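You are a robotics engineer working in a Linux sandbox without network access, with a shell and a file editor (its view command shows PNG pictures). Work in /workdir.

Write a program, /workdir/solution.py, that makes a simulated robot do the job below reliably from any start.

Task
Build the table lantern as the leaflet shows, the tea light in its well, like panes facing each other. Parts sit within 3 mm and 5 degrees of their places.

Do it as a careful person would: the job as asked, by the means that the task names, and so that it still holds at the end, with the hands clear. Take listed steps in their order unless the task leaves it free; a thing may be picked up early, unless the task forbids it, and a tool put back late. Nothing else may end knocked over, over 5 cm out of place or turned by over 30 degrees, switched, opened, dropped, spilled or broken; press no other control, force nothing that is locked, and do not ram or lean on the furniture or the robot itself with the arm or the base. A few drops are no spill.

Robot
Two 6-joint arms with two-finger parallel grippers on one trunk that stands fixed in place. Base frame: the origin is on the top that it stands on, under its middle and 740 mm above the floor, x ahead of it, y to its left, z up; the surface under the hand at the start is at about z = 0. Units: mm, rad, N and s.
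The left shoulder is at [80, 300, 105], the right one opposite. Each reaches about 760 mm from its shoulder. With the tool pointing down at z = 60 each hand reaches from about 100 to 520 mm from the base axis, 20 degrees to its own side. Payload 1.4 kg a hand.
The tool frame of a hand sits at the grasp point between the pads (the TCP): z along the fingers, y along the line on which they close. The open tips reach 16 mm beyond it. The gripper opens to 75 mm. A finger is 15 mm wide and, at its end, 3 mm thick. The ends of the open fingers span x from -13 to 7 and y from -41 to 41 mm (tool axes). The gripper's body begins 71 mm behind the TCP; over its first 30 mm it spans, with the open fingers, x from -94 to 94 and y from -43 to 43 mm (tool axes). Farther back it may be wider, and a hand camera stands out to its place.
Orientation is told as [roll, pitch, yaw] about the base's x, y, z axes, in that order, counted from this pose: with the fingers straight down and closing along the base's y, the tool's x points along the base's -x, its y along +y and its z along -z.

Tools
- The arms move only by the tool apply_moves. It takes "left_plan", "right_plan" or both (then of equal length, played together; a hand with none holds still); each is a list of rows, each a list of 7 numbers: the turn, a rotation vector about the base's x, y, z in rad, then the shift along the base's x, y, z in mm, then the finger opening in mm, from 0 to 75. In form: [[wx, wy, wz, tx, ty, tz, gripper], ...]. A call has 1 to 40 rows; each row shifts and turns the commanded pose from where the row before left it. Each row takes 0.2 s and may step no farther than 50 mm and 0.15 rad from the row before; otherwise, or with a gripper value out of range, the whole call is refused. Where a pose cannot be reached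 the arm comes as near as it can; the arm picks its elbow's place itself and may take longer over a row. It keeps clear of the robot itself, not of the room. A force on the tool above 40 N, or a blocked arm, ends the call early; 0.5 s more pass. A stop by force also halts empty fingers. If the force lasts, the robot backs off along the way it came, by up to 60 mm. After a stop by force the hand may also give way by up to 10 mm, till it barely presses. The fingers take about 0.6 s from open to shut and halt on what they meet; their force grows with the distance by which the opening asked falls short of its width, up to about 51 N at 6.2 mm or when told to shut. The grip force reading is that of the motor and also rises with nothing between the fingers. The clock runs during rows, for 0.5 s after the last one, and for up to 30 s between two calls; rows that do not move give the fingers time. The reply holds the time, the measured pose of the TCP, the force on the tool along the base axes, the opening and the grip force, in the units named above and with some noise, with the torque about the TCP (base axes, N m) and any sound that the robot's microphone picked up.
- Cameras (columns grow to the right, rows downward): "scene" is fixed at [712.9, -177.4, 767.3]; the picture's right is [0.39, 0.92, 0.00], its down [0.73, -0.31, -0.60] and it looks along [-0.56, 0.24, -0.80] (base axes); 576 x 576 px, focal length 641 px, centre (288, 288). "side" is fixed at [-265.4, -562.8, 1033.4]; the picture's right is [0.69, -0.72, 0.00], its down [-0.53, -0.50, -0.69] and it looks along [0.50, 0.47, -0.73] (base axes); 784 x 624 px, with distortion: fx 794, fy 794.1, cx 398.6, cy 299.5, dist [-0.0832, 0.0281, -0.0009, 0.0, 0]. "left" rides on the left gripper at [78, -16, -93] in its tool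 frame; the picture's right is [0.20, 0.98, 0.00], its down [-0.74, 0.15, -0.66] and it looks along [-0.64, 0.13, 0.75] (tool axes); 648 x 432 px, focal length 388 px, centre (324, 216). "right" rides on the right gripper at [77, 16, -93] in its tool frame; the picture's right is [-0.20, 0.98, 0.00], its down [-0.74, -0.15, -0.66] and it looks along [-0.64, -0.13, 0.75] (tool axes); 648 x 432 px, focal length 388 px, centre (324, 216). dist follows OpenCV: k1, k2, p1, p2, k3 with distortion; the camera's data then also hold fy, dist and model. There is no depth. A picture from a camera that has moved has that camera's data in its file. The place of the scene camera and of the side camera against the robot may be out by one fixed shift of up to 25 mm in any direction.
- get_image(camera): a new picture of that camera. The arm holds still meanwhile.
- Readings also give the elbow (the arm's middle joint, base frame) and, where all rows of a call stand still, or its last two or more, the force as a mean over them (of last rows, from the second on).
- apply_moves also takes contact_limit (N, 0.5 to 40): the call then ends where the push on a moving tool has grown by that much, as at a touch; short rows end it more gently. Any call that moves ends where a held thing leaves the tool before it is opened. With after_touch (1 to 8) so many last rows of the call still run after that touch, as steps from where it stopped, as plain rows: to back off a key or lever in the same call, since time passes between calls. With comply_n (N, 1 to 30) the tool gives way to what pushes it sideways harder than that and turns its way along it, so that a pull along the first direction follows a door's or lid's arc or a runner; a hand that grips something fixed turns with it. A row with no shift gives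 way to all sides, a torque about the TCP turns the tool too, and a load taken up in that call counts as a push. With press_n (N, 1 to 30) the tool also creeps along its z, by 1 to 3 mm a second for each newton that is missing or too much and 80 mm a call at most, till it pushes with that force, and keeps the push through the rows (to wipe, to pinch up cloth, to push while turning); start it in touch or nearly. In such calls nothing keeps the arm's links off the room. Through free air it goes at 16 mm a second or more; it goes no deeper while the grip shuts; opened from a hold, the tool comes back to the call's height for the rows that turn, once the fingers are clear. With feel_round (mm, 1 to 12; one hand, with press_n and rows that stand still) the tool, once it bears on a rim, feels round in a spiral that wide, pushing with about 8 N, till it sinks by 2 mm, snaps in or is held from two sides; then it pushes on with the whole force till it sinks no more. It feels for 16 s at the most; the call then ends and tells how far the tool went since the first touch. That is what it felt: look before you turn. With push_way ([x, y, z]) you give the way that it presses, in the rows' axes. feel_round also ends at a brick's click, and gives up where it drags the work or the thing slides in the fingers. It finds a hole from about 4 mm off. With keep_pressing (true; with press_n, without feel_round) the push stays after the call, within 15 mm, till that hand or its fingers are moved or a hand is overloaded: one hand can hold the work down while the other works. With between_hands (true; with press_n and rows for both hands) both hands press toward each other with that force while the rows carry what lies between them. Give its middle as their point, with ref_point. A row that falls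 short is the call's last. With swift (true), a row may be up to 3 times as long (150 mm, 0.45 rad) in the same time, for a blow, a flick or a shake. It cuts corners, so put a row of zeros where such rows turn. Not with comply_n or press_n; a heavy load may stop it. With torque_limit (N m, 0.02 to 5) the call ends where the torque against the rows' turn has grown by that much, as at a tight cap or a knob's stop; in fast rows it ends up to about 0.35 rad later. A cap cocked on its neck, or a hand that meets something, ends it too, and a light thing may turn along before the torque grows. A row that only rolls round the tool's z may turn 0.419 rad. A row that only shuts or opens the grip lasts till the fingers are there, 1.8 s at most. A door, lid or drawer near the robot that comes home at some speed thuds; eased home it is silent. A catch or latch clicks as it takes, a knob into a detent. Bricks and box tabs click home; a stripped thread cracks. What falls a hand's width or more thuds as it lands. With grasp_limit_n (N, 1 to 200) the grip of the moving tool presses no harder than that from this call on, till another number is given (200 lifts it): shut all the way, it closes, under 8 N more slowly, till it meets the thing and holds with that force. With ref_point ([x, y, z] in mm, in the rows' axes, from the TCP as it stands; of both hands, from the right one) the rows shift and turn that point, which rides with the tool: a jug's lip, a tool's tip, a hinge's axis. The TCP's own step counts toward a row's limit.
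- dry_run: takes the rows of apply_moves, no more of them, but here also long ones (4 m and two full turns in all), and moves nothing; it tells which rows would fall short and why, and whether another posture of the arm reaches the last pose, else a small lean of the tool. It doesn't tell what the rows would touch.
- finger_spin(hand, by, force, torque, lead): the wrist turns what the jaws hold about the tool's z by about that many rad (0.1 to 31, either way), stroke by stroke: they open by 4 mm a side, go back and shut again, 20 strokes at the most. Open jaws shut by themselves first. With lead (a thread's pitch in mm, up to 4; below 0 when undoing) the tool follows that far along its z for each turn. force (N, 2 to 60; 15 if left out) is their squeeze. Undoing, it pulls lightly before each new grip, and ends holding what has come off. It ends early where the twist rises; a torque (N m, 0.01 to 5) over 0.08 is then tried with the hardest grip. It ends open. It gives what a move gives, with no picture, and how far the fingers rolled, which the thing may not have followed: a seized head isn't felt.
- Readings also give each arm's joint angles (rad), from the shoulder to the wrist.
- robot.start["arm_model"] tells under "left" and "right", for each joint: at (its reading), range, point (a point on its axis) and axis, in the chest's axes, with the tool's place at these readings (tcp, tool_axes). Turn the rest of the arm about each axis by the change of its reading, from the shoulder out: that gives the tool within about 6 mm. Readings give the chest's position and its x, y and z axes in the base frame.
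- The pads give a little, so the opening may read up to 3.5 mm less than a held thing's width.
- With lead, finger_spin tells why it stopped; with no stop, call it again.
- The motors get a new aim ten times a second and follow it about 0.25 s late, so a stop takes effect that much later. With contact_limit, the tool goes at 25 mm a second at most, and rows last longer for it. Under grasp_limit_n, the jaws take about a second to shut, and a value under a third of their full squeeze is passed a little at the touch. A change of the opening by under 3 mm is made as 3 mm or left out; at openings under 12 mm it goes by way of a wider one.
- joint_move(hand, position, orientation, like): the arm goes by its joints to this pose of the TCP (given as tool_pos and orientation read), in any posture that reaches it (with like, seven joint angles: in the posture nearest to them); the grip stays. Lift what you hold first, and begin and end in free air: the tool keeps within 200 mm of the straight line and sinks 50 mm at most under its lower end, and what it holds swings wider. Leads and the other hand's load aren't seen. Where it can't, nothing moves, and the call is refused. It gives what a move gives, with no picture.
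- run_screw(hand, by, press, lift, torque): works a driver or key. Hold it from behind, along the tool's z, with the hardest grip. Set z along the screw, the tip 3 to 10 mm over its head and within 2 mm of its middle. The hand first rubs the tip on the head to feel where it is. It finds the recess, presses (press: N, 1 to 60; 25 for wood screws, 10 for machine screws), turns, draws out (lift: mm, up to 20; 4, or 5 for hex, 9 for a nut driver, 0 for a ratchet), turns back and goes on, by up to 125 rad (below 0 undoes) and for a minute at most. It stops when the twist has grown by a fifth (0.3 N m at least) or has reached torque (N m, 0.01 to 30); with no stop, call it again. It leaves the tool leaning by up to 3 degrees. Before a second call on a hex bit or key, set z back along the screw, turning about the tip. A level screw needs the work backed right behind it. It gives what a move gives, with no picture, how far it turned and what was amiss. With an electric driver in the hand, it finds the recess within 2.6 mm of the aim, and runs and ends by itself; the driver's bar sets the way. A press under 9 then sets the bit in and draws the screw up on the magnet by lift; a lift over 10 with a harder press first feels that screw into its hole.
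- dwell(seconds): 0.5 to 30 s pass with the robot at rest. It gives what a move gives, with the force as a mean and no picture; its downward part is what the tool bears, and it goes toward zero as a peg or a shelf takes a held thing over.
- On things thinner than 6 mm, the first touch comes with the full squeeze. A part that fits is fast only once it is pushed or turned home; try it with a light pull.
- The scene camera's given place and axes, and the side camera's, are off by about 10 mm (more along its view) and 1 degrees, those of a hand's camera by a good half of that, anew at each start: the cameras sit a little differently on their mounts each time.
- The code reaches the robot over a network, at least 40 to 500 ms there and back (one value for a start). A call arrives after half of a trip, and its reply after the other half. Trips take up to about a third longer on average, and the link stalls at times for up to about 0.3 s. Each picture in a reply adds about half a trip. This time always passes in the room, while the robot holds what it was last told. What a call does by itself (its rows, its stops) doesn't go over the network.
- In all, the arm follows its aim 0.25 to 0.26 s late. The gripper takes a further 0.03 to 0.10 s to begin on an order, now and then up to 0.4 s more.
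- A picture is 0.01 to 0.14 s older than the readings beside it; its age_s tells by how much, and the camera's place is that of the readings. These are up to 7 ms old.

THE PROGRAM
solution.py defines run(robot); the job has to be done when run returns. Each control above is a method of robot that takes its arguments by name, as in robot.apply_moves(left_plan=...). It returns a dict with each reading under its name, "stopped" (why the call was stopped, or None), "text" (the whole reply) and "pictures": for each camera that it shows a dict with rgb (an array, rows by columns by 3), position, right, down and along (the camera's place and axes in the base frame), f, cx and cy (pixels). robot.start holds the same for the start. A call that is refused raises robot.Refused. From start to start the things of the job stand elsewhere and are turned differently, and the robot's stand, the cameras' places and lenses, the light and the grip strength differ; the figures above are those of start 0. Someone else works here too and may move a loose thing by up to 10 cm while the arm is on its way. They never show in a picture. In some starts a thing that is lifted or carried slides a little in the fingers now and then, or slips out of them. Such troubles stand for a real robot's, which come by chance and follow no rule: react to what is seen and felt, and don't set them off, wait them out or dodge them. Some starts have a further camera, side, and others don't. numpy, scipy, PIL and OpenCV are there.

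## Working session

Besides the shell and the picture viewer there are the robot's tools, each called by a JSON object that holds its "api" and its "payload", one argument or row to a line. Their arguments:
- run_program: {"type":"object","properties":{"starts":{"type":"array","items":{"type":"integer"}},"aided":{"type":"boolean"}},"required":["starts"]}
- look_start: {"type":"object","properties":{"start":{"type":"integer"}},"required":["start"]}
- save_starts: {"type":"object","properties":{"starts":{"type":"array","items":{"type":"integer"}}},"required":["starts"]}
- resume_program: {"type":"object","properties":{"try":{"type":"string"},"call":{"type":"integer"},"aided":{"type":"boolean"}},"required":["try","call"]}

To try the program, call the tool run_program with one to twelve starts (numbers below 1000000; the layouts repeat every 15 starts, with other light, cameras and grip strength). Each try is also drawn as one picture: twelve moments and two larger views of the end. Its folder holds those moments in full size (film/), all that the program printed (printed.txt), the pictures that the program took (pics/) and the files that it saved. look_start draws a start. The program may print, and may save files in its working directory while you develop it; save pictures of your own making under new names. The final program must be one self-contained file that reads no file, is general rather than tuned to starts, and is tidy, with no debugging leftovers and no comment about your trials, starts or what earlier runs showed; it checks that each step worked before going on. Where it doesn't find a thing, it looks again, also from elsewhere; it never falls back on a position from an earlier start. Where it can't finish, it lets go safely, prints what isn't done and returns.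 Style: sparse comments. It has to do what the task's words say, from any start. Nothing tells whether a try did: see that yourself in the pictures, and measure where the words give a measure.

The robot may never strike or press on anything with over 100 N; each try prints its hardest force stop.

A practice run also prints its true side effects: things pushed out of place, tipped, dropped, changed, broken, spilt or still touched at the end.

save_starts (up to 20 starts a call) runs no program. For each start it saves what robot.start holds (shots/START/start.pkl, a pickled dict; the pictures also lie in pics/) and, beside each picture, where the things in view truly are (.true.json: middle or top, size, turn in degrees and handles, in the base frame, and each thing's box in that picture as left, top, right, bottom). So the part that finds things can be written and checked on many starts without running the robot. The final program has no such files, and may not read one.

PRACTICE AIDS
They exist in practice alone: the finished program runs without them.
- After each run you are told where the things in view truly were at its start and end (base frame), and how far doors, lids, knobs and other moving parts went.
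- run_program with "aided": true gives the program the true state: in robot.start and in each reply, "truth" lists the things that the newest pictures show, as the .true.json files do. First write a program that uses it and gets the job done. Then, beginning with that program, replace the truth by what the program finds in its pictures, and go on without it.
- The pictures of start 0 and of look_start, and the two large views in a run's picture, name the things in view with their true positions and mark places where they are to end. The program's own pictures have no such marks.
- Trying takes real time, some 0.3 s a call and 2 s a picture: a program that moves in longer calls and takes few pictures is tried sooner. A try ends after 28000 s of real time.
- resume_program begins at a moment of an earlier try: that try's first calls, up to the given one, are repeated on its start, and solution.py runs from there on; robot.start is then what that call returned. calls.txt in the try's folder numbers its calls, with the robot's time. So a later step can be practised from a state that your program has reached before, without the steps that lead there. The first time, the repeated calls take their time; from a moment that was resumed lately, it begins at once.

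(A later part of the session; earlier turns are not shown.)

```bash
cd /workdir; rm -rf runs/044_*; cd dev; cat build.sh; ./build.sh; wc ../solution.py; awk 'length>120' ../solution.py | wc -l; sed -n 1,640p ../solution.py
```

```text
#!/bin/bash
cd /workdir/dev; cat src/[a-z]_*.py > lib.py; cat lib.py "$@" > ../solution.py; python3 -m py_compile ../solution.py
 1871 10941 90056 ../solution.py
0
"""Builds the table lantern: tea light, four posts, star panes, heart panes, top frame, roof.

The hand cameras match 3D edge models of the parts. One Kalman filter holds the poses of all parts
and the errors of both arms, and every part is steered into its seat from that estimate.
"""
import contextlib
import functools
import itertools

import cv2
import numpy as np
from scipy.linalg import block_diag
from scipy.spatial import ConvexHull
from scipy.spatial.distance import cdist
from scipy.spatial.transform import Rotation

HANDS = ("left", "right")
JOINTS = [0, 1, 3, 4, 5, 6]
DOWN = np.diag([-1.0, 1.0, -1.0])
DEG = np.pi / 180
RNG = np.random.default_rng(0)
norm = np.linalg.norm


class Failed(Exception):
    """A step could not be done."""


class BadHold(Failed):
    """The part has to be put down and taken anew."""


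# ---------------------------------------------------------------- poses

def rot(v):
    return Rotation.from_rotvec(v).as_matrix()


def rotvec(R):
    return Rotation.from_matrix(R).as_rotvec()


def pose(R, p):
    T = np.zeros(R.shape[:-2] + (4, 4))
    T[..., :3, :3], T[..., :3, 3], T[..., 3, 3] = R, p, 1
    return T


def place(x=0.0, y=0.0, z=0.0, yaw=0.0):
    return pose(rot([0, 0, yaw]), [x, y, z])


def inv(T):
    return pose(T[:3, :3].T, -T[:3, :3].T @ T[:3, 3])


def apply(T, P):
    return np.asarray(P) @ T[:3, :3].T + T[:3, 3]


def nudge(v):
    """Pose of a small motion [rotation vector, shift]."""
    return pose(rot(v[:3]), v[3:])


def between(A, B):
    """Motion from A to B in A's axes."""
    D = inv(A) @ B
    return np.r_[rotvec(D[:3, :3]), D[:3, 3]]


def distance(A, B):
    """How far two poses are apart, a turn counted by the way of a point 150 mm out."""
    way = between(A, B)
    return max(norm(way[3:]), 150 * norm(way[:3]))


def adjoint(T):
    R = T[:3, :3]
    return np.block([[R, np.zeros((3, 3))], [np.cross(T[:3, 3], R.T).T, R]])


def yaw_of(T):
    return np.arctan2(T[1, 0], T[0, 0])


def tilt_of(T):
    return np.arccos(np.clip(T[2, 2], -1, 1))


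def tool_axes(heading, lean, roll=0.0):
    return Rotation.from_euler("ZYZ", np.stack([heading, -lean, roll], -1)).as_matrix() @ DOWN


def spread(turn, shift):
    """Covariance of a pose from standard deviations in degrees and mm."""
    return np.diag(np.r_[np.ones(3) * turn * DEG, np.ones(3) * shift] ** 2)


def in_axes(cov, T):
    """The covariance of a motion, as it acts on something that rides at T."""
    return adjoint(inv(T)) @ cov @ adjoint(inv(T)).T


def ramp(x, low, high):
    return np.clip((x - low) / (high - low), 0, 1)


# ---------------------------------------------------------------- shapes

CREASE, RIM, OUTLINE, PRINT = range(4)
STUFFS = ["wood", "birch", "yellow", "red", "blue", "white", "dark"]
LOAD_BALL = 10.0
UP = np.array([0.0, 0.0, 1.0])
CORNERS = np.array([[1.0, 1.0], [-1.0, 1.0], [-1.0, -1.0], [1.0, -1.0]])


class Shape:
    """Convex solids that hide things, and edges to match. A RIM has a dark hollow beside its first face."""

    def __init__(self, stuff):
        self.stuff = stuff
        self.solids, self.edges = [], []

    def solid(self, points):
        points = np.asarray(points, float)
        planes = np.unique(ConvexHull(points).equations.round(5), axis=0)
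        middle = (points.min(0) + points.max(0)) / 2
        self.solids.append((planes, middle, norm(points - middle, axis=1).max(), points))

    def edge(self, a, b, first, second, kind=CREASE, stuff=None):
        """Seen from outside, the first face lies to the left of the way from a to b."""
        self.edges.append(np.r_[a, b, first, second, kind, STUFFS.index(stuff or self.stuff)])

    def loft(self, rings, solid=True, stuff=None, foot=True):
        """A body through counter-clockwise rings, given from the bottom up."""
        rings = np.array(rings)
        ahead = np.roll(rings, -1, 1)
        sides = np.cross((ahead - rings)[:-1], rings[1:] - rings[:-1])
        sides /= norm(sides, axis=2, keepdims=True)
        caps = np.tile(UP, (1, rings.shape[1], 1))
        faces = np.concatenate([-caps, sides, caps])
        for k, i in np.ndindex(rings.shape[:2]):
            lines = [(rings[k, i], ahead[k, i], faces[k + 1, i], faces[k, i])] if k or foot else []
            if k < len(sides):
                lines.append((rings[k, i], rings[k + 1, i], sides[k, i - 1], sides[k, i]))
            for a, b, first, second in lines:
                self.edge(a, b, first, second, OUTLINE if first @ second > 0.8 else CREASE, stuff)
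        if solid:
            self.solid(rings.reshape(-1, 3))

    def hollow(self, outline, kind=RIM, up=1):
        for a, b in zip(outline, np.roll(outline, -1, 0)):
            wall = np.cross(UP, b - a) / norm(b - a)
            self.edge(*((b, a) if up > 0 else (a, b)), UP * up, wall, kind)

    def done(self, blocks=None):
        """Adds boxes to keep clear of, and balls that stand for the shape while it is carried."""
        self.edges = np.array(self.edges)
        self.points = np.vstack([s[3] for s in self.solids])
        self.corners = self.points[ConvexHull(self.points).vertices]
        self.middle = (self.points.min(0) + self.points.max(0)) / 2
        blocks = [np.array(b, float) for b in blocks or [s[3] for s in self.solids]]
        self.boxes = [((b.min(0) + b.max(0)) / 2, np.ptp(b, axis=0) / 2) for b in blocks]
        centres = np.vstack([middle + lattice(np.maximum(half - 7, 0), 19) for middle, half in self.boxes])
        self.balls = np.c_[centres, np.full(len(centres), LOAD_BALL)]
        return self

    def hides(self, eye, P, grow=0.0):
        """Which points lie behind this shape as seen from the eye, all in the shape's axes."""
        hidden = np.zeros(len(P), bool)
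        rays = P - eye
        length = (rays * rays).sum(1)
        for planes, middle, radius, _ in self.solids:
            t = np.clip(rays @ (middle - eye) / length, 0, 1)
            near = np.flatnonzero(~hidden & (norm(eye + rays * t[:, None] - middle, axis=1) < radius + 2 * abs(grow)))
            if len(near):
                rate = rays[near] @ planes[:, :3].T
                rate[np.abs(rate) < 1e-9] = 1e-9
                t = (grow - planes[:, :3] @ eye - planes[:, 3]) / rate
                hidden[near] = np.where(rate < 0, t, 0).max(1, initial=0) < np.where(rate > 0, t, 1).min(1, initial=1)
        return hidden


def lattice(half, spacing):
    lines = [np.linspace(-h, h, int(np.ceil(2 * h / spacing)) + 1) if h > 2 else [0.0] for h in half]
    return np.array(list(itertools.product(*lines)))


def square(half, z, at=(0, 0), radius=0.0):
    xy = CORNERS * (np.asarray(half) - radius)
    if radius:
        turns = (np.arange(4)[:, None] + np.linspace(0, 1, 4)) * np.pi / 2
        xy = (xy[:, None] + radius * np.stack([np.cos(turns), np.sin(turns)], -1)).reshape(-1, 2)
    return np.c_[xy + at, np.full(len(xy), z)]


def circle(radius, z, count=24):
    turns = np.arange(count) * 2 * np.pi / count
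    return np.c_[radius * np.cos(turns), radius * np.sin(turns), np.full(count, z)]


# ---------------------------------------------------------------- the kit, in mm

PITCH = 52.0
BASE_TOP = 20.0
WELL_DEPTH = 4.0
POST_LENGTH = 132.0
TENON = 11.0
SHOULDER = BASE_TOP + POST_LENGTH - 2 * TENON
FRAME_HEIGHT = 16.0
PLUG = 8.0


def slab(half, low, high):
    return [square(half, z, radius=4) for z in (low, high)]


def base_shape():
    shape = Shape("wood")
    shape.loft(slab(66, 2.2, BASE_TOP))
    for corner in CORNERS:
        shape.hollow(square(5.25, BASE_TOP, corner * PITCH))
    shape.hollow(circle(19.8, BASE_TOP))
    return shape.done()


def holder_shape(half, height):
    shape = Shape("wood")
    shape.loft(slab(half, 2.1, height))
    return shape.done()


def frame_shape():
    shape = Shape("birch")
    outside = slab(66, 0, FRAME_HEIGHT)
    shape.loft(outside, solid=False)
    for z, up in ((0, -1), (FRAME_HEIGHT, 1)):
        shape.hollow(square(40, z), CREASE, up)
        for corner in CORNERS:
            shape.hollow(square(5.5, z, corner * PITCH), RIM, up)
    for k in range(4):
        bar = np.vstack([np.roll(outside[0], -4 * k - 1, 0)[:6], np.roll(square(40, 0), -k, 0)[:2]])
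        shape.solid(np.vstack([bar, bar + UP * FRAME_HEIGHT]))
    return shape.done()


def post_shape():
    """A square core with pointed ends and four ribs; the grooves between them flare at both ends."""
    shape = Shape("birch")
    low, high, groove = TENON, POST_LENGTH - TENON, 1.82
    shape.loft([square(3, 0), square(5, 3), square(5, POST_LENGTH - 3), square(3, POST_LENGTH)])
    levels = (low, 3.5), (low + 3, groove), (high - 3, groove), (high, 3.5)
    rib = [(x, y, z) for z, side in levels for x in (side, 9) for y in (side, 9)]
    X, Y = np.eye(3)[:2]
    lines = [((9, 9, low), (9, 9, high), X, Y, CREASE),
             ((9, groove, high - 3), (9, groove, low + 3), X, -Y, RIM),
             ((groove, 9, low + 3), (groove, 9, high - 3), Y, -X, RIM),
             ((9, 3.5, low), (9, 9, low), X, -UP, CREASE), ((9, 9, low), (3.5, 9, low), Y, -UP, CREASE),
             ((9, 3.5, high), (9, 9, high), UP, X, CREASE), ((9, 9, high), (3.5, 9, high), UP, Y, CREASE)]
    for k in range(4):
        T = place(yaw=k * np.pi / 2)
        shape.solid(apply(T, rib))
        for *vectors, kind in lines:
            shape.edge(*apply(T, vectors), kind)
    return shape.done([[(-9, -9, low), (9, 9, high)], [(-5, -5, 0), (5, 5, POST_LENGTH)]])


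def pane_shape(stuff, figure):
    shape = Shape(stuff)
    shape.loft([square((46, 1.5), 0), square((46, 1.5), 108)])
    for side in (-1, 1):
        outline = np.c_[figure[:, 0] * side, np.full(len(figure), 1.5 * side), figure[:, 1]]
        for a, b in zip(outline, np.roll(outline, -1, 0)):
            shape.edge(a, b, [0, side, 0], [0, side, 0], PRINT)
    return shape.done()


def star_figure():
    turns, radii = np.pi / 2 + np.arange(10) * np.pi / 5, np.tile([34.0, 14.3], 5)
    return np.c_[radii * np.cos(turns), 56.4 + radii * np.sin(turns)]


def heart_figure():
    turns = np.linspace(-32, 151, 10) * DEG
    lobe = np.c_[14.85 + 17 * np.cos(turns), 66.6 + 17 * np.sin(turns)]
    return np.vstack([[0, 25.0], lobe, lobe[-2::-1] * [-1, 1]])


def light_shape():
    shape = Shape("white")
    shape.loft([circle(19, 0.3), circle(19, 16.5)])
    shape.loft([circle(r, z, 12) for r, z in ((3.3, 18), (4.6, 23), (3.5, 30), (1, 36))], stuff="yellow", foot=False)
    return shape.done()


def roof_shape():
    shape = Shape("blue")
    shape.loft([square(60, PLUG), square(60, 12.2), square(14, 32.2)])
    shape.loft([circle(r, z, 20) for r, z in ((11, 32.2), (13, 38.5), (13, 54), (11.5, 56))], stuff="wood")
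    shape.solid(np.vstack([square(37, 0), square(39, PLUG)]))
    return shape.done()


PAD = np.array([-2.0, 0.0, 10.0])


def grasp(point, lean, heading=0.0):
    """The tool's pose that puts the pads at a point of a part; angles in degrees."""
    R = tool_axes(heading * DEG, lean * DEG)
    return pose(R, point - R @ PAD)


def over(height, lean):
    """The height of the pads when the fingertips end at the given one."""
    return height + 6 * np.cos(lean * DEG) + 8 * abs(np.sin(lean * DEG))


class Kind:
    """A sort of part: how it looks, how it may lie on the table and how it is held.

    turns: how many turns about its z look alike; rests: the angles by which it may lie tipped;
    grasps: pairs of a cost and a tool pose; ends: 2 if it is the same upside down.
    """

    def __init__(self, name, shape, turns, rests=(0,), width=0, opening=0, force=0, grasps=(), ends=1):
        self.name, self.shape, self.rests = name, shape, np.array(rests) * DEG
        self.width, self.opening, self.force = width, opening, force
        flips = place(), nudge(np.r_[np.pi, 0, 0, 2 * shape.middle])
        self.turns = np.array([place(yaw=2 * np.pi * k / turns) @ flip for flip in flips[:ends] for k in range(turns)])
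        self.costs, self.grasps = np.array([g[0] for g in grasps]), np.array([g[1] for g in grasps])

    def lying(self, ways):
        """Poses for rows of: yaw, tip and spin, the place of the middle, and the height of the lowest point."""
        R = Rotation.from_euler("ZXZ", ways[:, :3]).as_matrix()
        lowest = (R[:, 2] @ self.shape.points.T).min(1)
        return pose(R, ways[:, 3:] - np.c_[R[:, :2] @ self.shape.middle, lowest])

    def fills(self, gap):
        return max(self.width - 4.5, 0.3 * self.width) < gap < self.width + 3

    def is_firm(self, hold):
        return 0 < apply(hold, PAD)[2] < self.shape.points[:, 2].max() - 4


PANE_GRASPS = [(abs(x) / 150 + abs(depth - 24) / 60 + lean / 150, grasp((x, 0, 108 - depth), lean))
               for lean in range(18, 90, 6) for depth in (13, 19, 27, 42) for x in (-32, -18, -6, 5, 16, 27)]
BASE = Kind("base", base_shape(), 4)
POST_HOLDER = Kind("post holder", holder_shape(60, 22), 4)
PANE_HOLDER = Kind("pane holder", holder_shape((60, 95), 24), 2)
LIGHT = Kind("tea light", light_shape(), 24, (0, 90), 38, 62, 20,
             [(abs(lean - 10) / 40, grasp((0, 0, over(WELL_DEPTH + 1.5, lean)), lean)) for lean in range(0, 60, 10)])
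POST = Kind("post", post_shape(), 4, (90,), 18, 42, 35,
            [(abs(z - 88) / 80 + abs(lean - 25) / 50, grasp((-2.5 * (lean > 40), 0, z), lean))
             for lean in range(15, 130, 10) for z in (45, 70, 88, 104)], ends=2)
STAR = Kind("star pane", pane_shape("yellow", star_figure()), 2, (90,), 3, 26, 35, PANE_GRASPS)
HEART = Kind("heart pane", pane_shape("red", heart_figure()), 2, (90,), 3, 26, 35, PANE_GRASPS)
FRAME = Kind("top frame", frame_shape(), 4, (0,), 26, 50, 50,
             [(abs(x) / 50 + lean / 60, grasp((x, y, over(2, lean)), lean))
              for lean in range(5, 60, 7) for x in (-18, 0, 18) for y in (-53, 53)])
ROOF = Kind("roof", roof_shape(), 4, (0,), 26, 54, 50,
            [(lean / 60, grasp((0, 0, over(37, lean)), lean, heading))
             for lean in range(5, 60, 7) for heading in range(0, 90, 15)])


# ---------------------------------------------------------------- the gripper, in tool axes

FINGER = np.array([[-48, 2.2, -31.4], [-18, 0.13, 1.53], [-5, 0.08, 15.76], [5.64, 0.11, 15.78],
                   [6, 2.82, 15.92], [6.2, 7.56, -11.46], [6.25, 23.6, -50]])


def on_finger(points, side, gap):
    return (np.asarray(points, float) + [0, gap / 2, 0]) * [1, side, 1]


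def finger_outline(gap):
    shape = Shape("dark")
    for side in (-1, 1):
        line = on_finger(FINGER, side, gap)[::-side]
        for a, b in zip(line, line[1:]):
            shape.edge(a, b, [1, 0, 0], [-1, 0, 0], OUTLINE)
    shape.solid(np.vstack([square((43, 56), z, (-44, 0)) for z in (-101, -71)]))
    return shape.done()


@functools.cache
def hand_shape(gap, camera=None):
    shape = Shape("dark")
    knuckle = [(6.2, 0.8, -11.5), (6.2, 7.6, -11.5), (-30, 0.8, -11.5), (-30, 5, -11.5)]
    tip = [(x, y, 15.9) for x in (-5, 6) for y in (0, 2.8)]
    root = [(6.3, 25, -53), (6.3, 26, -67), (6.3, 4, -67), (-10, 26, -75), (-88, 4, -75), (-88, 26, -75)]
    for side in (-1, 1):
        shape.solid(on_finger(tip + knuckle, side, gap))
        shape.solid(on_finger(root + knuckle, side, gap))
    shape.solid(np.vstack([square((44, 56 + gap / 2), z, (-43, 0)) for z in (-101, -63)]))
    if camera:
        shape.solid(np.vstack([square(36, z, (-44, 0)) for z in (-260, -101)]))
        shape.solid(np.vstack([lattice((20, 20, 20), 40) + camera, [(-20, 0, -135)]]))
    return shape.done()


@functools.cache
def hand_balls(gap, camera):
    """Balls (centre, radius) that fill the gripper and its camera."""
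    balls = [(-44, 0, -125, 34), (camera[0] + 8, camera[1], camera[2] - 8, 24)]
    balls += [(x, camera[1] / 2, -122, 14) for x in (0, 25, 50)]
    for side in (-1, 1):
        for z, radius in ((14, 2.2), (9.5, 2.6), (4, 3.2), (-3, 4), (-12, 5.2), (-24, 8), (-40, 12), (-58, 16)):
            far = min(-5, -19 + 0.9 * z) + radius * 0.7
            for x in np.linspace(far, 6.5 - radius * 0.8, int((6 - far) / (2 * radius)) + 2):
                balls.append((x, side * (gap / 2 + radius * 0.9), z, radius))
        balls += [(x, side * y, -87, 20) for x in (-15, -44, -73) for y in (14, 28 + gap / 4, 41 + gap / 2)]
    return np.array(balls, float)


# ---------------------------------------------------------------- pictures

TABLE_COLOUR = np.array([100, 115, 84], np.float32)


def likeness(colours, stuff, pale=0.0):
    """How much each colour looks like a material, from 0 to 1; pale allows for shade and gloss."""
    r, g, b = np.moveaxis(np.asarray(colours, np.float32) + 5, -1, 0)
    warm, deep = np.log(r / g), np.log(g / b)
    if stuff == "table":
        return ramp(-warm, 0.0, 0.08) * ramp(deep, 0.0, 0.1)
    if stuff == "wood":
        return ramp(warm + pale, 0.03, 0.14) * ramp(deep + pale, 0.12, 0.26)
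    if stuff == "birch":
        return likeness(colours, "wood", pale) * ramp(3 * pale - warm, -0.31, -0.25)
    if stuff == "yellow":
        return ramp(warm + pale, 0.03, 0.14) * ramp(deep + 7 * pale, 0.6, 0.85)
    if stuff == "red":
        return ramp(warm - deep + 2 * pale, 0.05, 0.25) * ramp(warm + 1.5 * pale, 0.15, 0.3)
    if stuff == "blue":
        return ramp(1.5 * pale - deep, 0.05, 0.2) * ramp(1.5 * pale - warm, 0.05, 0.2)
    if stuff == "white":
        return ramp(warm + pale / 3, -0.08, 0.0) * ramp(-deep, -0.5, -0.36) * ramp(g, 50, 85)
    return ramp(-np.abs(deep - warm), -0.36, -0.2) * ramp(-g, -150, -110) * ramp(-warm, -0.36, -0.26)


def sample(image, uv):
    flat = uv.reshape(len(uv), -1, 2).astype(np.float32)
    values = cv2.remap(image, flat, None, cv2.INTER_LINEAR, borderMode=cv2.BORDER_REPLICATE)
    return values.reshape(uv.shape[:-1] + image.shape[2:])


class Picture:
    def __init__(self, data):
        self.f = data["f"]
        self.centre = np.array([data["cx"], data["cy"]]) - 0.5
        axes = np.array([data["right"], data["down"], data["along"]]).T
        self.told = pose(Rotation.from_matrix(axes).as_matrix(), data["position"])
        self.rgb = cv2.GaussianBlur(np.asarray(data["rgb"], np.float32), (0, 0), 0.6)
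        self.size = np.array(self.rgb.shape[1::-1])

    def table_colours(self):
        colours = self.rgb[::12, ::12].reshape(-1, 3)
        r, g, b = colours.T
        return colours[(r < 1.02 * g) & (b < 0.9 * g) & (g > 40)]

    def project(self, P):
        return self.f * P[..., :2] / np.maximum(P[..., 2:], 1.0) + self.centre

    def shows(self, P, border=3):
        uv = self.project(P)
        return (P[..., 2] > 15) & (uv > border).all(-1) & (uv < self.size - 1 - border).all(-1)

    def contrast(self, C, inside, outside, width):
        """For sets of points: how much of their outline has the one mask within and the other without."""
        uv = self.project(C)
        hull = np.take_along_axis(uv, (uv @ circle(1, 0, 12)[:, :2].T).argmax(1)[..., None], 1)[:, :, None]
        side = np.roll(hull, -1, 1) - hull
        length = norm(side, axis=3) + 1e-6
        on, out = hull + side * np.linspace(0.1, 0.9, 5)[:, None], side[..., ::-1] * [width, -width] / length[..., None]
        return (sample(inside, on - out) * sample(outside, on + out) * length).mean(2).sum(1) / length.sum((1, 2))


class Stretches:
    """The visible edges of a shape at a pose in the camera's axes, cut into short stretches."""

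    def __init__(self, picture, shape, T, blockers, step=12.0):
        eye = inv(T)[:3, 3]
        E = shape.edges
        to_eye = eye - (E[:, :3] + E[:, 3:6]) / 2
        facing = np.einsum("nkj,nj->kn", E[:, 6:12].reshape(-1, 2, 3), to_eye) / norm(to_eye, axis=1)
        (first, second), frontal = facing > 0, facing[0] > 0.3
        glancing = (facing.max(0) < 0.18) & (E[:, 12] == CREASE)
        use = np.flatnonzero(np.choose(E[:, 12].astype(int), [first | second, frontal, first ^ second, frontal]))
        way = E[use, 3:6] - E[use, :3]
        pixels = norm(np.cross(way, to_eye[use]), axis=1) / (to_eye[use] ** 2).sum(1) * picture.f
        counts = np.clip(np.round(pixels / step), 1, 24).astype(int)
        index, parts = np.repeat(use, counts), np.repeat(counts, counts)
        order = np.arange(len(index)) - np.repeat(np.cumsum(counts) - counts, counts)
        way = np.repeat(way, counts, 0) / parts[:, None]
        P = E[index, :3] + way * (order[:, None] + 0.5)
        C = apply(T, P)
        along = picture.project(apply(T, P + way / 2)) - picture.project(apply(T, P - way / 2))
        length = norm(along, axis=1)
        keep = np.flatnonzero(picture.shows(C, 5) & (length > 2.5))
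        keep = keep[~shape.hides(eye, P[keep], -0.12)]
        for other, U, grow in blockers:
            keep = keep[~other.hides(inv(U)[:3, 3], apply(inv(U), C[keep]), grow)]
        uv = picture.project(C)
        along /= np.maximum(length, 1e-6)[:, None]
        out = np.c_[-along[:, 1], along[:, 0]] * np.where(first[index], 1, -1)[:, None]
        kind = np.where((first ^ second)[index] & (E[index, 12] != RIM), OUTLINE, E[index, 12])

        # A crease right beside another edge can't be told from it.
        gap = uv[keep][None] - uv[keep][:, None]
        beside = ((np.abs((gap * out[keep][:, None]).sum(2)) < 3.5) & (norm(gap, axis=2) < step)
                  & (np.abs(along[keep] @ along[keep].T) > 0.98) & (index[keep][None] != index[keep][:, None]))
        keep = keep[~(beside.any(1) & (kind[keep] == CREASE))]

        self.picture = picture
        self.P, self.uv, self.along, self.out = P[keep], uv[keep], along[keep], out[keep]
        self.length, self.kind, self.index = length[keep], kind[keep], index[keep]
        self.stuff = E[self.index, 13].astype(int)
        faint = (self.kind == CREASE) | glancing[self.index]
        self.worth = np.sqrt(np.minimum(self.length / step, 1)) * np.where(faint, 0.4, 1.0)

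    def slopes(self, T):
        """Offsets of the stretches along their normals at pose T, and how they change with a nudge."""
        C = apply(T, self.P)
        across = np.c_[self.out, -(self.out * C[:, :2]).sum(1) / C[:, 2]] * (self.picture.f / C[:, 2:])
        across = across @ T[:3, :3]
        return ((self.picture.project(C) - self.uv) * self.out).sum(1), np.c_[np.cross(self.P, across), across]

    def search(self, reach, most=6):
        """The likeliest colour steps on each normal: their offsets and weights."""
        span = int(reach.max()) + 4
        offsets = np.arange(-span, span + 1.0)
        sideways = np.linspace(-0.33, 0.33, 5) * np.minimum(self.length, 14)[:, None]
        uv = (self.uv[:, None, None] + self.out[:, None, None] * offsets[:, None, None]
              + (self.along[:, None] * sideways[..., None])[:, None])
        profile = sample(self.picture.rgb, uv).mean(2)
        change = profile[:, 2:] - profile[:, :-2]
        steep = norm(change, axis=2)
        before, mid, after = steep[:, 1:-3], steep[:, 2:-2], steep[:, 3:-1]
        inner, outer = (profile[:, :-6] + profile[:, 1:-5] * 3) / 4, (profile[:, 6:] + profile[:, 5:-1] * 3) / 4
        contrast = mid / (norm(profile[:, 3:-3], axis=2) + 40)
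        weight = contrast ** 2 / (contrast ** 2 + 0.05 ** 2) * (0.7 + 0.3 * ramp(contrast, 0.05, 0.25))
        inside, outside = np.zeros_like(weight), np.zeros_like(weight)
        kind = self.kind[:, None]
        for s in np.unique(self.stuff):
            rows = self.stuff == s
            inside[rows] = likeness(inner[rows], STUFFS[s], 0.1)
            outside[rows] = likeness(outer[rows], STUFFS[s], 0.1 * (kind[rows] == CREASE))
        darker = change[:, 2:-2].sum(2) < 0
        weight *= (0.1 + 0.9 * inside) * np.select(
            [kind == RIM, kind == CREASE, kind == PRINT],
            [darker * (1 - 0.7 * likeness(outer, "table") * ramp(outer[..., 1], 60, 90)), 0.1 + 0.9 * outside,
             change[:, 2:-2, 2] > 0], 1 - 0.3 * outside)
        weight *= (mid >= before) & (mid > after) & (np.abs(offsets[3:-3]) <= reach[:, None])
        where = offsets[3:-3] + np.clip((after - before) / np.maximum(2 * (2 * mid - before - after), 1e-6), -0.5, 0.5)
        best = np.argsort(-weight, axis=1)[:, :most]
        self.found, self.weight = np.take_along_axis(where, best, 1), np.take_along_axis(weight, best, 1)

    def pull(self, offsets, width):
        """For given offsets: how well each stretch is borne out, and the way to its colour step."""
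        miss = self.found - offsets[..., None]
        fit = self.weight * np.exp(-0.5 * (miss / width) ** 2)
        best = fit.argmax(-1)[..., None]
        return np.take_along_axis(fit, best, -1)[..., 0], np.take_along_axis(miss, best, -1)[..., 0]


class Match:
    """The pose of a shape in a picture, near a guess with a given covariance."""

    def __init__(self, picture, shape, guess, cov, blockers=(), tries=240):
        self.T, self.support, self.share, self.size = guess, 0.0, 0.0, 0.0
        self.guess, self.stiff = guess, np.linalg.inv(cov)
        for stage in range(4):
            edges = Stretches(picture, shape, self.T, blockers)
            self.size = edges.worth.sum()
            if len(edges.P) < 6:
                self.support = self.share = 0.0
                return
            J = edges.slopes(self.T)[1]
            sigma = np.sqrt(np.einsum("ni,ij,nj->n", J, cov, J))
            edges.search(np.clip(3 * sigma + 3, 4, (45, 12, 4, 4)[stage]), 6 if stage < 2 else 3)
            before = self.T
            if stage < 2:
                self.T = self.T @ nudge(self.best_draw(edges, J, cov, tries // (1 + stage)))
            self.settle(edges)
            if stage and np.abs(J @ between(before, self.T)).max() < 1:
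                break

    def score(self):
        return self.support - 0.35 * self.size

    def surprise(self):
        way = between(self.T, self.guess)
        return way @ self.stiff @ way

    def best_draw(self, edges, J, cov, tries):
        """Draws poses that each meet a few colour steps exactly and keeps the best supported one."""
        home = between(self.T, self.guess)
        x, S = np.tile(home, (tries, 1)), np.tile(cov, (tries, 1, 1))
        odds = edges.weight[:, 0] * edges.worth / np.sqrt(np.bincount(edges.index)[edges.index]) + 1e-9
        for i in RNG.choice(len(J), (12, tries), p=odds / odds.sum()):
            gain = np.einsum("hij,hj->hi", S, J[i])
            var = (gain * J[i]).sum(1) + 0.5
            miss = edges.found[i] - (J[i] * x).sum(1)[:, None]
            chance = np.cumsum(edges.weight[i] ** 2 * np.exp(-0.4 * miss ** 2 / var[:, None]), 1)
            pick = (chance < (RNG.random(tries) * (chance[:, -1] + 0.03))[:, None]).sum(1)
            gain *= (pick < miss.shape[1])[:, None]
            x += gain * (miss[np.arange(tries), pick % miss.shape[1]] / var)[:, None]
            S -= gain[:, :, None] * gain[:, None] / var[:, None, None]
        x[0] = 0

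        def merit(x, width):
            return edges.pull(x @ J.T, width)[0] @ edges.worth - 0.3 * (((x - home) @ self.stiff) * (x - home)).sum(1)

        x = x[np.argsort(-merit(x, 1.8))[:16]]
        for width in (2.5, 1.8, 1.2, 1.0):
            fit, miss = edges.pull(x @ J.T, width)
            fit = fit * edges.worth * 2
            A = (J.T * fit[:, None]) @ J + self.stiff
            x += np.linalg.solve(A, ((fit * miss) @ J - (x - home) @ self.stiff)[..., None])[..., 0]
        return x[merit(x, 0.9).argmax()]

    def settle(self, edges):
        # Stretches of one edge share their error, so a long edge counts less than its length.
        trust = edges.worth / (0.3 ** 2 + 0.15 ** 2 * np.bincount(edges.index)[edges.index])
        for width in (1.3, 1.0, 0.8, 0.8):
            offsets, J = edges.slopes(self.T)
            fit, miss = edges.pull(offsets, width)
            self.info = (J.T * fit * trust) @ J
            drive = (fit * trust * miss) @ J
            step = np.linalg.solve(self.info + self.stiff, drive + self.stiff @ between(self.T, self.guess))
            self.T, self.drive = self.T @ nudge(step), drive - self.info @ step
        self.edges, self.fit, self.miss = edges, fit, miss
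        self.support = fit @ edges.worth
        self.share = self.support / self.size


# ---------------------------------------------------------------- the estimate

LIFT = 32.0
```

```bash
cd /workdir; sed -n 640,1130p solution.py
```

```text
LIFT = 32.0
HOVER = 20.0


class Unknown:
    """A pose or a vector whose error the filter tracks."""

    def __init__(self, belief, value, cov):
        self.belief, self.value = belief, value
        self.span = slice(len(belief.cov), len(belief.cov) + len(cov))
        belief.cov = block_diag(belief.cov, cov)
        belief.unknowns.append(self)
        self.prior = cov

    def shift(self, step):
        if self.value.ndim == 1:
            self.value = self.value + step
            return
        # A pose's error is counted in its own axes, so the covariance has to turn against them.
        F, cov = adjoint(inv(nudge(step))), self.belief.cov
        cov[self.span] = F @ cov[self.span]
        cov[:, self.span] = cov[:, self.span] @ F.T
        self.value = self.value @ nudge(step)

    def loosen(self, cov):
        self.belief.cov[self.span, self.span] += cov

    def fade(self, keep, cov):
        """Keeps only a share of what was known, and fills up with the given uncertainty."""
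        self.belief.cov[self.span] *= keep
        self.belief.cov[:, self.span] *= keep
        self.loosen(cov * (1 - keep ** 2))

    def reset(self, value, cov):
        self.value, self.prior = value, cov
        self.fade(0, cov)


class Belief:
    def __init__(self):
        self.cov, self.unknowns = np.zeros((0, 0)), []

    def fuse(self, H, info, drive):
        """Takes in a measurement of H times the errors, given in information form."""
        cross = self.cov @ H.T
        gain = cross @ np.linalg.inv(np.eye(len(H)) + info @ H @ cross)
        self.cov -= gain @ info @ cross.T
        self.cov = (self.cov + self.cov.T) / 2
        step = gain @ drive
        for unknown in self.unknowns:
            unknown.shift(step[unknown.span])


class Body:
    """Something that rides on a parent (the table if None) at an uncertain offset."""

    def __init__(self, belief, parent, offset, cov):
        self.belief, self.parent, self.offset = belief, parent, Unknown(belief, offset, cov)

    def pose(self):
        return self.parent.pose() @ self.offset.value if self.parent else self.offset.value

    def slope(self):
        if self.parent:
            H = adjoint(inv(self.offset.value)) @ self.parent.slope()
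        else:
            H = np.zeros((6, len(self.belief.cov)))
        H[:, self.offset.span] += np.eye(6)
        return H

    def seen_from(self, other):
        """The pose in the other's axes, and how it depends on the errors."""
        T = inv(other.pose()) @ self.pose()
        return T, self.slope() - adjoint(inv(T)) @ other.slope()

    def move_to(self, parent):
        self.offset.value, H = self.seen_from(parent) if parent else (self.pose(), self.slope())
        self.parent = parent
        F = np.eye(len(self.belief.cov))
        F[self.offset.span] = H
        self.belief.cov = F @ self.belief.cov @ F.T


class Seat:
    """A place for a part on a body, or on the table if None; mouth: how high above it the part is free."""

    def __init__(self, body, offset, mouth):
        self.body, self.offset, self.mouth = body, offset, mouth

    def ground(self):
        return self.body.pose() if self.body else place()

    def pose(self, height=0.0, aside=(0.0, 0.0)):
        return self.ground() @ place(*aside, height) @ self.offset

    def jolt(self, share):
        if self.body:
            self.body.offset.loosen(self.body.unrest * share ** 2)

    def turned_like(self, part):
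        return max(self.pose() @ part.kind.turns, key=lambda T: (T * part.pose())[:3, :3].sum())

    def offset_of(self, part):
        """How far the foot of a part is beside its way in, and how high above the seat."""
        points, T, U = part.kind.shape.points, part.pose(), self.turned_like(part)
        heights = apply(inv(self.ground()) @ U, points)[:, 2]
        foot = np.zeros((1, 3)) if part.kind is LIGHT else points[heights < heights.min() + 1]
        off = (apply(T, foot) - apply(U, foot)) @ self.ground()[:3, :3]
        return norm(off[:, :2], axis=1).max(), off[:, 2].mean()

    def way_out(self, part):
        return max(self.mouth + HOVER, LIFT) - self.offset_of(part)[1]

    def holds(self, part):
        D, middle = inv(self.turned_like(part)) @ part.pose(), part.kind.shape.middle
        angle = tilt_of(D) if part.kind is LIGHT else norm(rotvec(D[:3, :3]))
        return norm(apply(D, middle) - middle) < 2.5 and angle < 4 * DEG


class Part(Body):
    """seat: its last place; unrest: how far it may have shifted unseen; lost: the last good look didn't show it;
    unsure: it has shifted in the fingers, as only that hand has seen; tried: the arms and grasps used so far;
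    votes: while its kind is open, how much speaks for each.
    """

    def __init__(self, belief, kind, seat=Seat(None, place(z=-500), 0), cov=spread(1, 1)):
        super().__init__(belief, seat.body, seat.offset, cov)
        self.kind, self.seat, self.unrest, self.lost = kind, seat, 2 * cov, seat.body is None
        self.done, self.unsure, self.misses, self.votes, self.tried = False, False, 0, {}, []

    def middle(self):
        return apply(self.pose(), self.kind.shape.middle)

    def about_middle(self, cov):
        """The covariance of its pose for motions about its middle in the table's axes. The light has no yaw."""
        free = np.array([1, 1, self.kind is not LIGHT, 1, 1, 1])
        return in_axes(cov, place(*-self.middle()) @ self.pose()) * np.outer(free, free)

    def points(self):
        return apply(self.pose(), self.kind.shape.points)

    def balls(self):
        return carry(self.pose(), self.kind.shape.balls)

    def root(self):
        return self.parent if isinstance(self.parent, Part) else self

    def held(self):
        return self.root().parent is not None

    def missing(self):
        return self.lost or self.root().lost


# ---------------------------------------------------------------- arms

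def read_pose(reply, side):
    return pose(Rotation.from_euler("xyz", reply[side + "_orientation"]).as_matrix() @ DOWN, reply[side + "_tool_pos"])


class Chain:
    """The nominal kinematics of an arm."""

    AXES = (2, 1, 1, 1, 0, 2)

    def __init__(self, model, chest):
        points, axes = np.array(model["point"])[JOINTS] + chest, np.array(model["axis"])[JOINTS]
        tool = pose(Rotation.from_matrix(np.transpose(model["tool_axes"])).as_matrix(), np.add(model["tcp"], chest))
        wrist = points[5] + axes[5] * ((points[4] - points[5]) @ axes[5])
        self.foot = np.r_[points[0, :2], 0]
        self.lengths = norm([points[2] - points[1], points[3] - points[2], wrist - points[3]], axis=1)
        self.shoulder = np.array([norm(points[1, :2] - points[0, :2]), 0, points[1, 2]])
        self.links = [self.foot, self.shoulder, *np.outer(self.lengths, UP), np.zeros(3)]
        self.reach = -apply(inv(tool), wrist)
        q = self.solve(tool)
        signs = np.sign([F[:3, k] @ axis for F, k, axis in zip(self.frames(q), self.AXES, axes)])
        room = (np.array(model["range"])[JOINTS] - np.array(model["at"])[JOINTS, None]) * signs[:, None]
        self.low, self.high = q + room.min(1), q + room.max(1)

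    def frames(self, q):
        """The poses of the six links and the tool, for any stack of joint angles."""
        T, out = np.eye(4), []
        for j, k in enumerate(self.AXES):
            S = np.broadcast_to(place(*self.links[j]), q.shape[:-1] + (4, 4)).copy()
            a, b = (k + 1) % 3, (k + 2) % 3
            S[..., a, a] = S[..., b, b] = np.cos(q[..., j])
            S[..., b, a] = np.sin(q[..., j])
            S[..., a, b] = -S[..., b, a]
            T = T @ S
            out.append(T)
        return out + [T @ place(*self.reach)]

    def tool(self, q):
        return self.frames(q)[-1]

    def solve(self, T):
        upper, fore, drop = self.lengths
        x, y, z = np.moveaxis(T[..., :3, 3] - T[..., :3, :3] @ self.reach - self.foot, -1, 0)
        turn = np.arctan2(y, x)
        c, s = np.cos(turn)[..., None], np.sin(turn)[..., None]
        ahead, across = c * T[..., 0, :3] + s * T[..., 1, :3], c * T[..., 1, :3] - s * T[..., 0, :3]
        pitch = np.arctan2(ahead[..., 2], T[..., 2, 2]) % (2 * np.pi)
        r, z = np.hypot(x, y) - self.shoulder[0] - drop * np.sin(pitch), z - self.shoulder[2] - drop * np.cos(pitch)
        elbow = np.arccos(np.clip((r * r + z * z - upper ** 2 - fore ** 2) / (2 * upper * fore), -1, 1))
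        lift = np.arctan2(r, z) - np.arctan2(fore * np.sin(elbow), upper + fore * np.cos(elbow))
        return np.stack([turn, lift, elbow, pitch - lift - elbow, -np.arcsin(np.clip(across[..., 2], -1, 1)),
                         np.arctan2(across[..., 0], across[..., 1])], -1)

    def room(self, q):
        """The angle left to the nearest joint limit or singular posture."""
        limits = np.minimum(q - self.low, self.high - q).min(-1)
        return np.minimum(limits, np.minimum(0.4 * (q[..., 2] - 0.25), 0.7 * (1.35 - np.abs(q[..., 4]))))

    def jacobian(self, q):
        *links, T = self.frames(q)
        axes = np.array([F[:3, k] for F, k in zip(links, self.AXES)])
        levers = T[:3, 3] - np.array([F[:3, 3] for F in links])
        return np.vstack([(axes @ T[:3, :3]).T, (np.cross(axes, levers) @ T[:3, :3]).T])


# Per joint, in degrees: zero error, gain error, sag and play; their usual size and their spread.
JOINT_ERROR = np.array([[0] * 6, [0] * 6, [0, 0.3, 0.4, 2.9, 0, 0], [0.14, 0.04, 0.02, 0.02, 0.1, 0.04]])
JOINT_DOUBT = np.array([[0.7, 0.7, 0.7, 2.8, 2.8, 2.8], [0.2] * 6, [0.01, 0.2, 0.3, 2, 0.01, 0.01], [0.05] * 6])
STICK = np.array([4, 9, 4, 4, 5, 5]) * 1e-3
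LEVER = np.array([400, 400, 330, 240, 200, 170.0])
WOBBLE = spread(0.12, 0.5)
OPEN = 75.0
LINK_BALLS = [np.array(balls, float) for balls in (
    [(0, 0, 35, 50), (20, 0, 105, 48)],
    [(0, 0, z, 40) for z in np.linspace(60, 264, 5)],
    [(58 * t - 58, 0, 14 + 238 * t, 38) for t in np.linspace(0, 0.8, 5)],
    [(0, 0, 0, 48), (0, 0, 74, 44), (-65, 0, 74, 42), (-50, 0, 30, 40)])]


def stride(way):
    """About how far the hand travels for a change of the joint angles."""
    return norm(way * LEVER, axis=-1)


def carry(F, balls):
    """Balls (centre, radius) that ride on a pose, or on a stack of poses."""
    centres = balls[:, :3] @ np.swapaxes(F[..., :3, :3], -1, -2) + F[..., None, :3, 3]
    return np.concatenate([centres, balls[:, 3:] + 0 * centres[..., :1]], -1)


def apart(first, second):
    return (cdist(first[:, :3], second[:, :3]) - first[:, 3:] - second[:, 3]).min()


class Arm:
    """An arm with its errors: where the hand truly is for the joint angles that the motors read."""

    def __init__(self, robot, belief, side):
        self.robot, self.side = robot, side
        self.chain = Chain(robot.start["arm_model"][side], robot.start["chest position"])
        self.command = read_pose(robot.start, side)
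        self.q = self.first_q = self.chain.solve(self.command)
        self.play = np.zeros(6)
        self.gap = self.opening = float(np.clip(robot.start[side + "_finger_gap"], 0, OPEN))
        self.stand = Body(belief, None, place(*self.chain.foot), spread((0.5, 0.9, 0.8), (13, 8, 5)))
        self.joints = Unknown(belief, JOINT_ERROR.ravel() * DEG, np.diag((JOINT_DOUBT.ravel() * DEG) ** 2))
        self.hand = Body(belief, Body(belief, self, place(z=-1), spread(0.3, 1.2)), place(), WOBBLE)
        self.plate = np.array([[*self.chain.foot + (0, y, 10), 58] for y in (-100, -50, 50, 100)])
        self.lens = Picture(robot.start["pictures"][side])
        self.greens = TABLE_COLOUR[None]
        self.mount = inv(self.command) @ self.lens.told
        self.camera = Body(belief, self.hand, self.mount, spread(0.5, (4, 4, 7)))

    def terms(self, q):
        moments = np.zeros_like(q)
        weights = np.sin(np.cumsum(q[..., 1:4], -1)) * [1.22, 0.69, 0.165]
        moments[..., 3:0:-1] = np.cumsum(weights[..., ::-1], -1)
        return np.stack(np.broadcast_arrays(1.0, q - self.first_q, moments, -self.play), -2)

    def bias(self, q):
        return (self.terms(q) * self.joints.value.reshape(4, 6)).sum(-2)

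    def origin(self):
        return self.stand.pose() @ place(*-self.chain.foot)

    def tip(self):
        return self.hand.parent.offset.value @ self.hand.offset.value

    def pose(self):
        return self.origin() @ self.chain.tool(self.q + self.bias(self.q))

    def slope(self):
        H = adjoint(inv(self.pose()) @ self.stand.pose()) @ self.stand.slope()
        J = self.chain.jacobian(self.q + self.bias(self.q))
        H[:, self.joints.span] = np.hstack([J * term for term in self.terms(self.q)])
        return H

    def solve(self, T):
        """The readings at which the hand truly has this pose."""
        true = self.chain.solve(inv(self.origin()) @ T @ inv(self.tip()))
        return true - self.bias(true - self.bias(true))

    def posture(self, q):
        """The balls that fill the links, and the pose of the hand."""
        origin = self.origin()
        frames = [origin @ F for F in self.chain.frames(q + self.bias(q))]
        return np.concatenate([carry(F, b) for F, b in zip(frames, LINK_BALLS)], -2), frames[-1] @ self.tip()

    def gripper(self, gap):
        return hand_balls(round(gap), tuple(self.mount[:3, 3]))

    def sense(self, reading, aims=()):
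        """Takes in a new reading; the aims on the way tell on which side of its play each joint lies."""
        travelled = 0.0
        for aim, slack in [(aim, 2 * STICK) for aim in aims] + [(self.chain.solve(reading), 0)]:
            way = np.clip(self.q, aim - slack, aim + slack) - self.q
            self.q, self.play = self.q + way, np.clip(self.play + way / 0.002, -1, 1)
            travelled += stride(way)
        self.unsettle(np.exp(-travelled / 120))

    def unsettle(self, keep):
        self.hand.offset.value = nudge(between(place(), self.hand.offset.value) * keep)
        self.hand.offset.fade(keep, WOBBLE)

    def picture(self):
        picture = Picture(self.robot.get_image(camera=self.side)["pictures"][self.side])
        if len(self.greens) == 1:
            self.mount = inv(read_pose(self.robot.dwell(seconds=0.5), self.side)) @ picture.told
        self.sense(picture.told @ inv(self.mount))
        # The table top serves as the reference that takes out this camera's colour cast.
        self.greens = np.vstack([self.greens, picture.table_colours()])[-8000:]
        picture.rgb *= TABLE_COLOUR / np.median(self.greens, 0)
        return picture

    def send(self, aims, **options):
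        """Commands these joint angles in turn."""
        rows = []
        for T in self.chain.tool(np.clip(aims, self.chain.low + 0.002, self.chain.high - 0.002)):
            turn, shift = rotvec(T[:3, :3] @ self.command[:3, :3].T), (T - self.command)[:3, 3]
            count = int(max(norm(turn) / 0.14, norm(shift) / 45)) + 1
            rows += [np.r_[turn / count, shift / count, self.opening].round(6).tolist()] * count
            self.command = T
        for first in range(0, len(rows), 40):
            try:
                reply = self.robot.apply_moves(**{self.side + "_plan": rows[first:first + 40]}, **options)
            except self.robot.Refused as refusal:
                reply = {**self.robot.dwell(seconds=0.5), "stopped": f"refused, {refusal}"}
            reading, self.gap = read_pose(reply, self.side), reply[self.side + "_finger_gap"]
            trouble = reply["stopped"] or next((key for key in reply if "out of reach" in key), None)
            if trouble:
                self.sense(reading)
                self.command = reading
                raise Failed(f"the {self.side} arm stopped: {trouble}")
        self.sense(reading, aims)

    def lead(self):
        return self.chain.solve(self.command) - self.q

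    def true_up(self):
        """In free air a joint trails its command by its friction. More than that is an error in the record of it."""
        excess = self.lead() - self.play * STICK
        self.command = self.chain.tool(self.q + self.lead() - excess * (1 if np.abs(excess).max() > 0.05 else 0.15))

    def fingers(self, opening, **options):
        if opening != self.opening:
            self.opening = opening
            self.send([self.q + self.lead()] * 2, **options)

    def relax(self):
        """Takes the lead out of the command, so that the hand neither pushes nor creeps."""
        self.send([self.q + np.clip(self.lead(), -STICK, STICK) / 4])

    def line(self, start, goal, step):
        way = between(start, goal)
        rows = int(np.ceil(max(norm(way[3:]), 250 * norm(way[:3]), 0.01) / step))
        return self.solve(np.array([start @ nudge(way * t) for t in np.linspace(0, 1, rows + 1)]))

    def glide(self, goal, step=6.0):
        """Moves the hand straight to a pose, each joint led by its friction. That also bounds the push."""
        path = self.line(self.hand.pose(), goal, step)
        if self.chain.room(path[1:]).min() < min(-0.01, self.chain.room(self.q) - 0.01):
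            raise Failed(f"the {self.side} arm can't reach that far")
        way = np.diff(path, axis=0)
        sign, lead = np.sign(way), self.lead()
        ahead = sign * np.clip(sign * lead, 0.7 * STICK, 2.5 * STICK)
        self.send(path[1:] + np.where(np.abs(way) * len(way) > 6e-4, ahead, np.clip(lead, -STICK, STICK) / 2))


# ---------------------------------------------------------------- free space

MARGIN = 20.0
WIDE_MARGIN = 38.0
MAST = np.array([(0, 0, 20, 58)] + [(-10, 0, z, 46) for z in range(70, 700, 50)], float)


def steps(a, b, length):
    return np.linspace(a, b, int(stride(b - a) / length) + 2)


class Space:
    """What an arm has to keep clear of. hand: the balls of its gripper and load; floor: the hand's least height."""

    def __init__(self, arm, hand, boxes, balls, floor):
        self.arm, self.hand, self.balls = arm, hand, balls
        self.floor = min(floor, (carry(arm.hand.pose(), hand) @ [0, 0, 1, -1]).min() - MARGIN - 5)
        poses = np.array([inv(T) for T, _ in boxes], np.float32)
        self.axes, self.shifts = poses[:, :3, :3].transpose(1, 2, 0), poses[:, :3, 3].T[:, None]
        self.halves = np.array([half for _, half in boxes], np.float32).T[:, None]

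    def clearance(self, Q, **allowances):
        return self.clearances(Q, **allowances).min(1)

    def clearances(self, Q, fingers=0.0, load=0.0):
        """Per posture, the distance to loose things and to all else; fingers and load count as so much farther off."""
        links, T = self.arm.posture(Q)
        hand = carry(T, self.hand)
        hand[..., 3] -= fingers * (self.hand[:, 3] < 6) + load * (self.hand[:, 3] == LOAD_BALL)
        moving = np.concatenate([links[:, 3:], hand], 1)
        P = moving[..., :3].reshape(-1, 3).astype(np.float32)
        to_boxes = np.sqrt((np.maximum(np.abs(P @ self.axes + self.shifts) - self.halves, 0) ** 2).sum(0).min(1))
        to_balls = (cdist(P, self.balls[:, :3]) - self.balls[:, 3]).min(1)
        loose, fixed = (np.reshape([to_boxes, np.minimum(to_balls, P[:, 2])], (2, len(Q), -1)) - moving[..., 3]).min(2)
        bulk, trunk = hand[:, self.hand[:, 3] > 9, None], links[:, None, :7]
        own = norm(bulk[..., :3] - trunk[..., :3], axis=3) - bulk[..., 3] - trunk[..., 3] + 8
        height = (hand[..., 2] - hand[..., 3]).min(1) - self.floor
        return np.c_[loose, np.min([fixed, own.min((1, 2)), height, 300 * self.arm.chain.room(Q)], 0)]

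    def route(self, start, goal):
        """Joint angles to pass on a free way, from two random trees; None if there is none."""
        ends = np.array([start, goal])
        tight, margins = self.clearances(ends) - 2, np.array([WIDE_MARGIN, MARGIN])

        def reach(a, b):
            Q = steps(a, b, 12)
            need = np.minimum((tight + 0.2 * stride(Q[:, None] - ends)[..., None]).min(1), margins)
            for first in range(1, len(Q), 12):
                blocked = np.flatnonzero((self.clearances(Q[first:first + 12]) < need[first:first + 12]).any(1))
                if len(blocked):
                    return Q[first + blocked[0] - 1], False
            return b, True

        def grow(tree, target):
            branch = tree[stride(np.array([branch[-1] for branch in tree]) - target).argmin()]
            end, arrived = reach(branch[-1], target)
            tree.append(branch + [end])
            return arrived

        trees = [[start]], [[goal]]
        for k in range(700):
            if grow(trees[k % 2], trees[1 - k % 2][-1][-1]):
                path = trees[0][-1] + trees[1][-1][-2::-1]
                break
            margins = np.maximum(margins - 0.1, MARGIN)
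            above = place(*RNG.normal([0, 0, 70], [30, 30, 40])) @ self.arm.posture(ends[k % 2])[1]
            anywhere = RNG.normal(start + (goal - start) * RNG.random(), 0.25 + k / 1000)
            target = RNG.normal(self.arm.solve(above), 0.1) if RNG.random() < 0.5 else anywhere
            grow(trees[k % 2], np.clip(target, self.arm.chain.low + 0.1, self.arm.chain.high - 0.1))
        else:
            return None
        for _ in range(50 if len(path) > 2 else 0):
            i, j = np.sort(RNG.choice(len(path) - 1, 2, replace=False))
            a, b = (path[k] + (path[k + 1] - path[k]) * RNG.random() for k in (i, j))
            if reach(a, b)[1]:
                path = path[:i + 1] + [a, b] + path[j + 1:]
        return path

    def travel(self, goal, short=0.0):
        """Goes there, or to so far short of it, on a free way: slowly near things and at both ends."""
        free = self.arm.chain.room(goal) > 0 and self.clearance(goal[None], fingers=9, load=99)[0] > -5
        path = self.route(self.arm.q, goal) if free else None
        if path is None:
            raise Failed(f"no free way for the {self.arm.side} arm")
        Q = np.vstack([steps(a, b, 8) for a, b in zip(path, path[1:])])
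        lengths = stride(np.diff(Q, axis=0, prepend=Q[:1]))
        gone = np.cumsum(lengths)
        if gone[-1] < short + 12:
            return
        Q, lengths, gone = (values[gone <= gone[-1] - short] for values in (Q, lengths, gone))
        pace = np.minimum(np.clip(self.clearance(Q), 10, 34), 6 + 3 * np.sqrt(np.minimum(gone, gone[-1] - gone)))
        time = np.cumsum(lengths / pace)
        ticks = np.linspace(0, time[-1], int(time[-1]) + 2)
        aims = np.transpose([np.interp(ticks, time, angles) for angles in Q.T])
        self.arm.send(aims[1:] + np.clip(3 * np.diff(aims, axis=0), -STICK, STICK))
        self.arm.true_up()


# ---------------------------------------------------------------- seeing

ON_TABLE = spread((0.05, 0.05, 5), (7, 7, 0.05))
SWINGS = (-70, -55, -40, -26, -13, 13, 26, 40, 55, 70)
FALLEN = spread(6, 6)
HIGHEST_REST = 30.0


class Links:
    """An arm's links, as something that hides things."""
```

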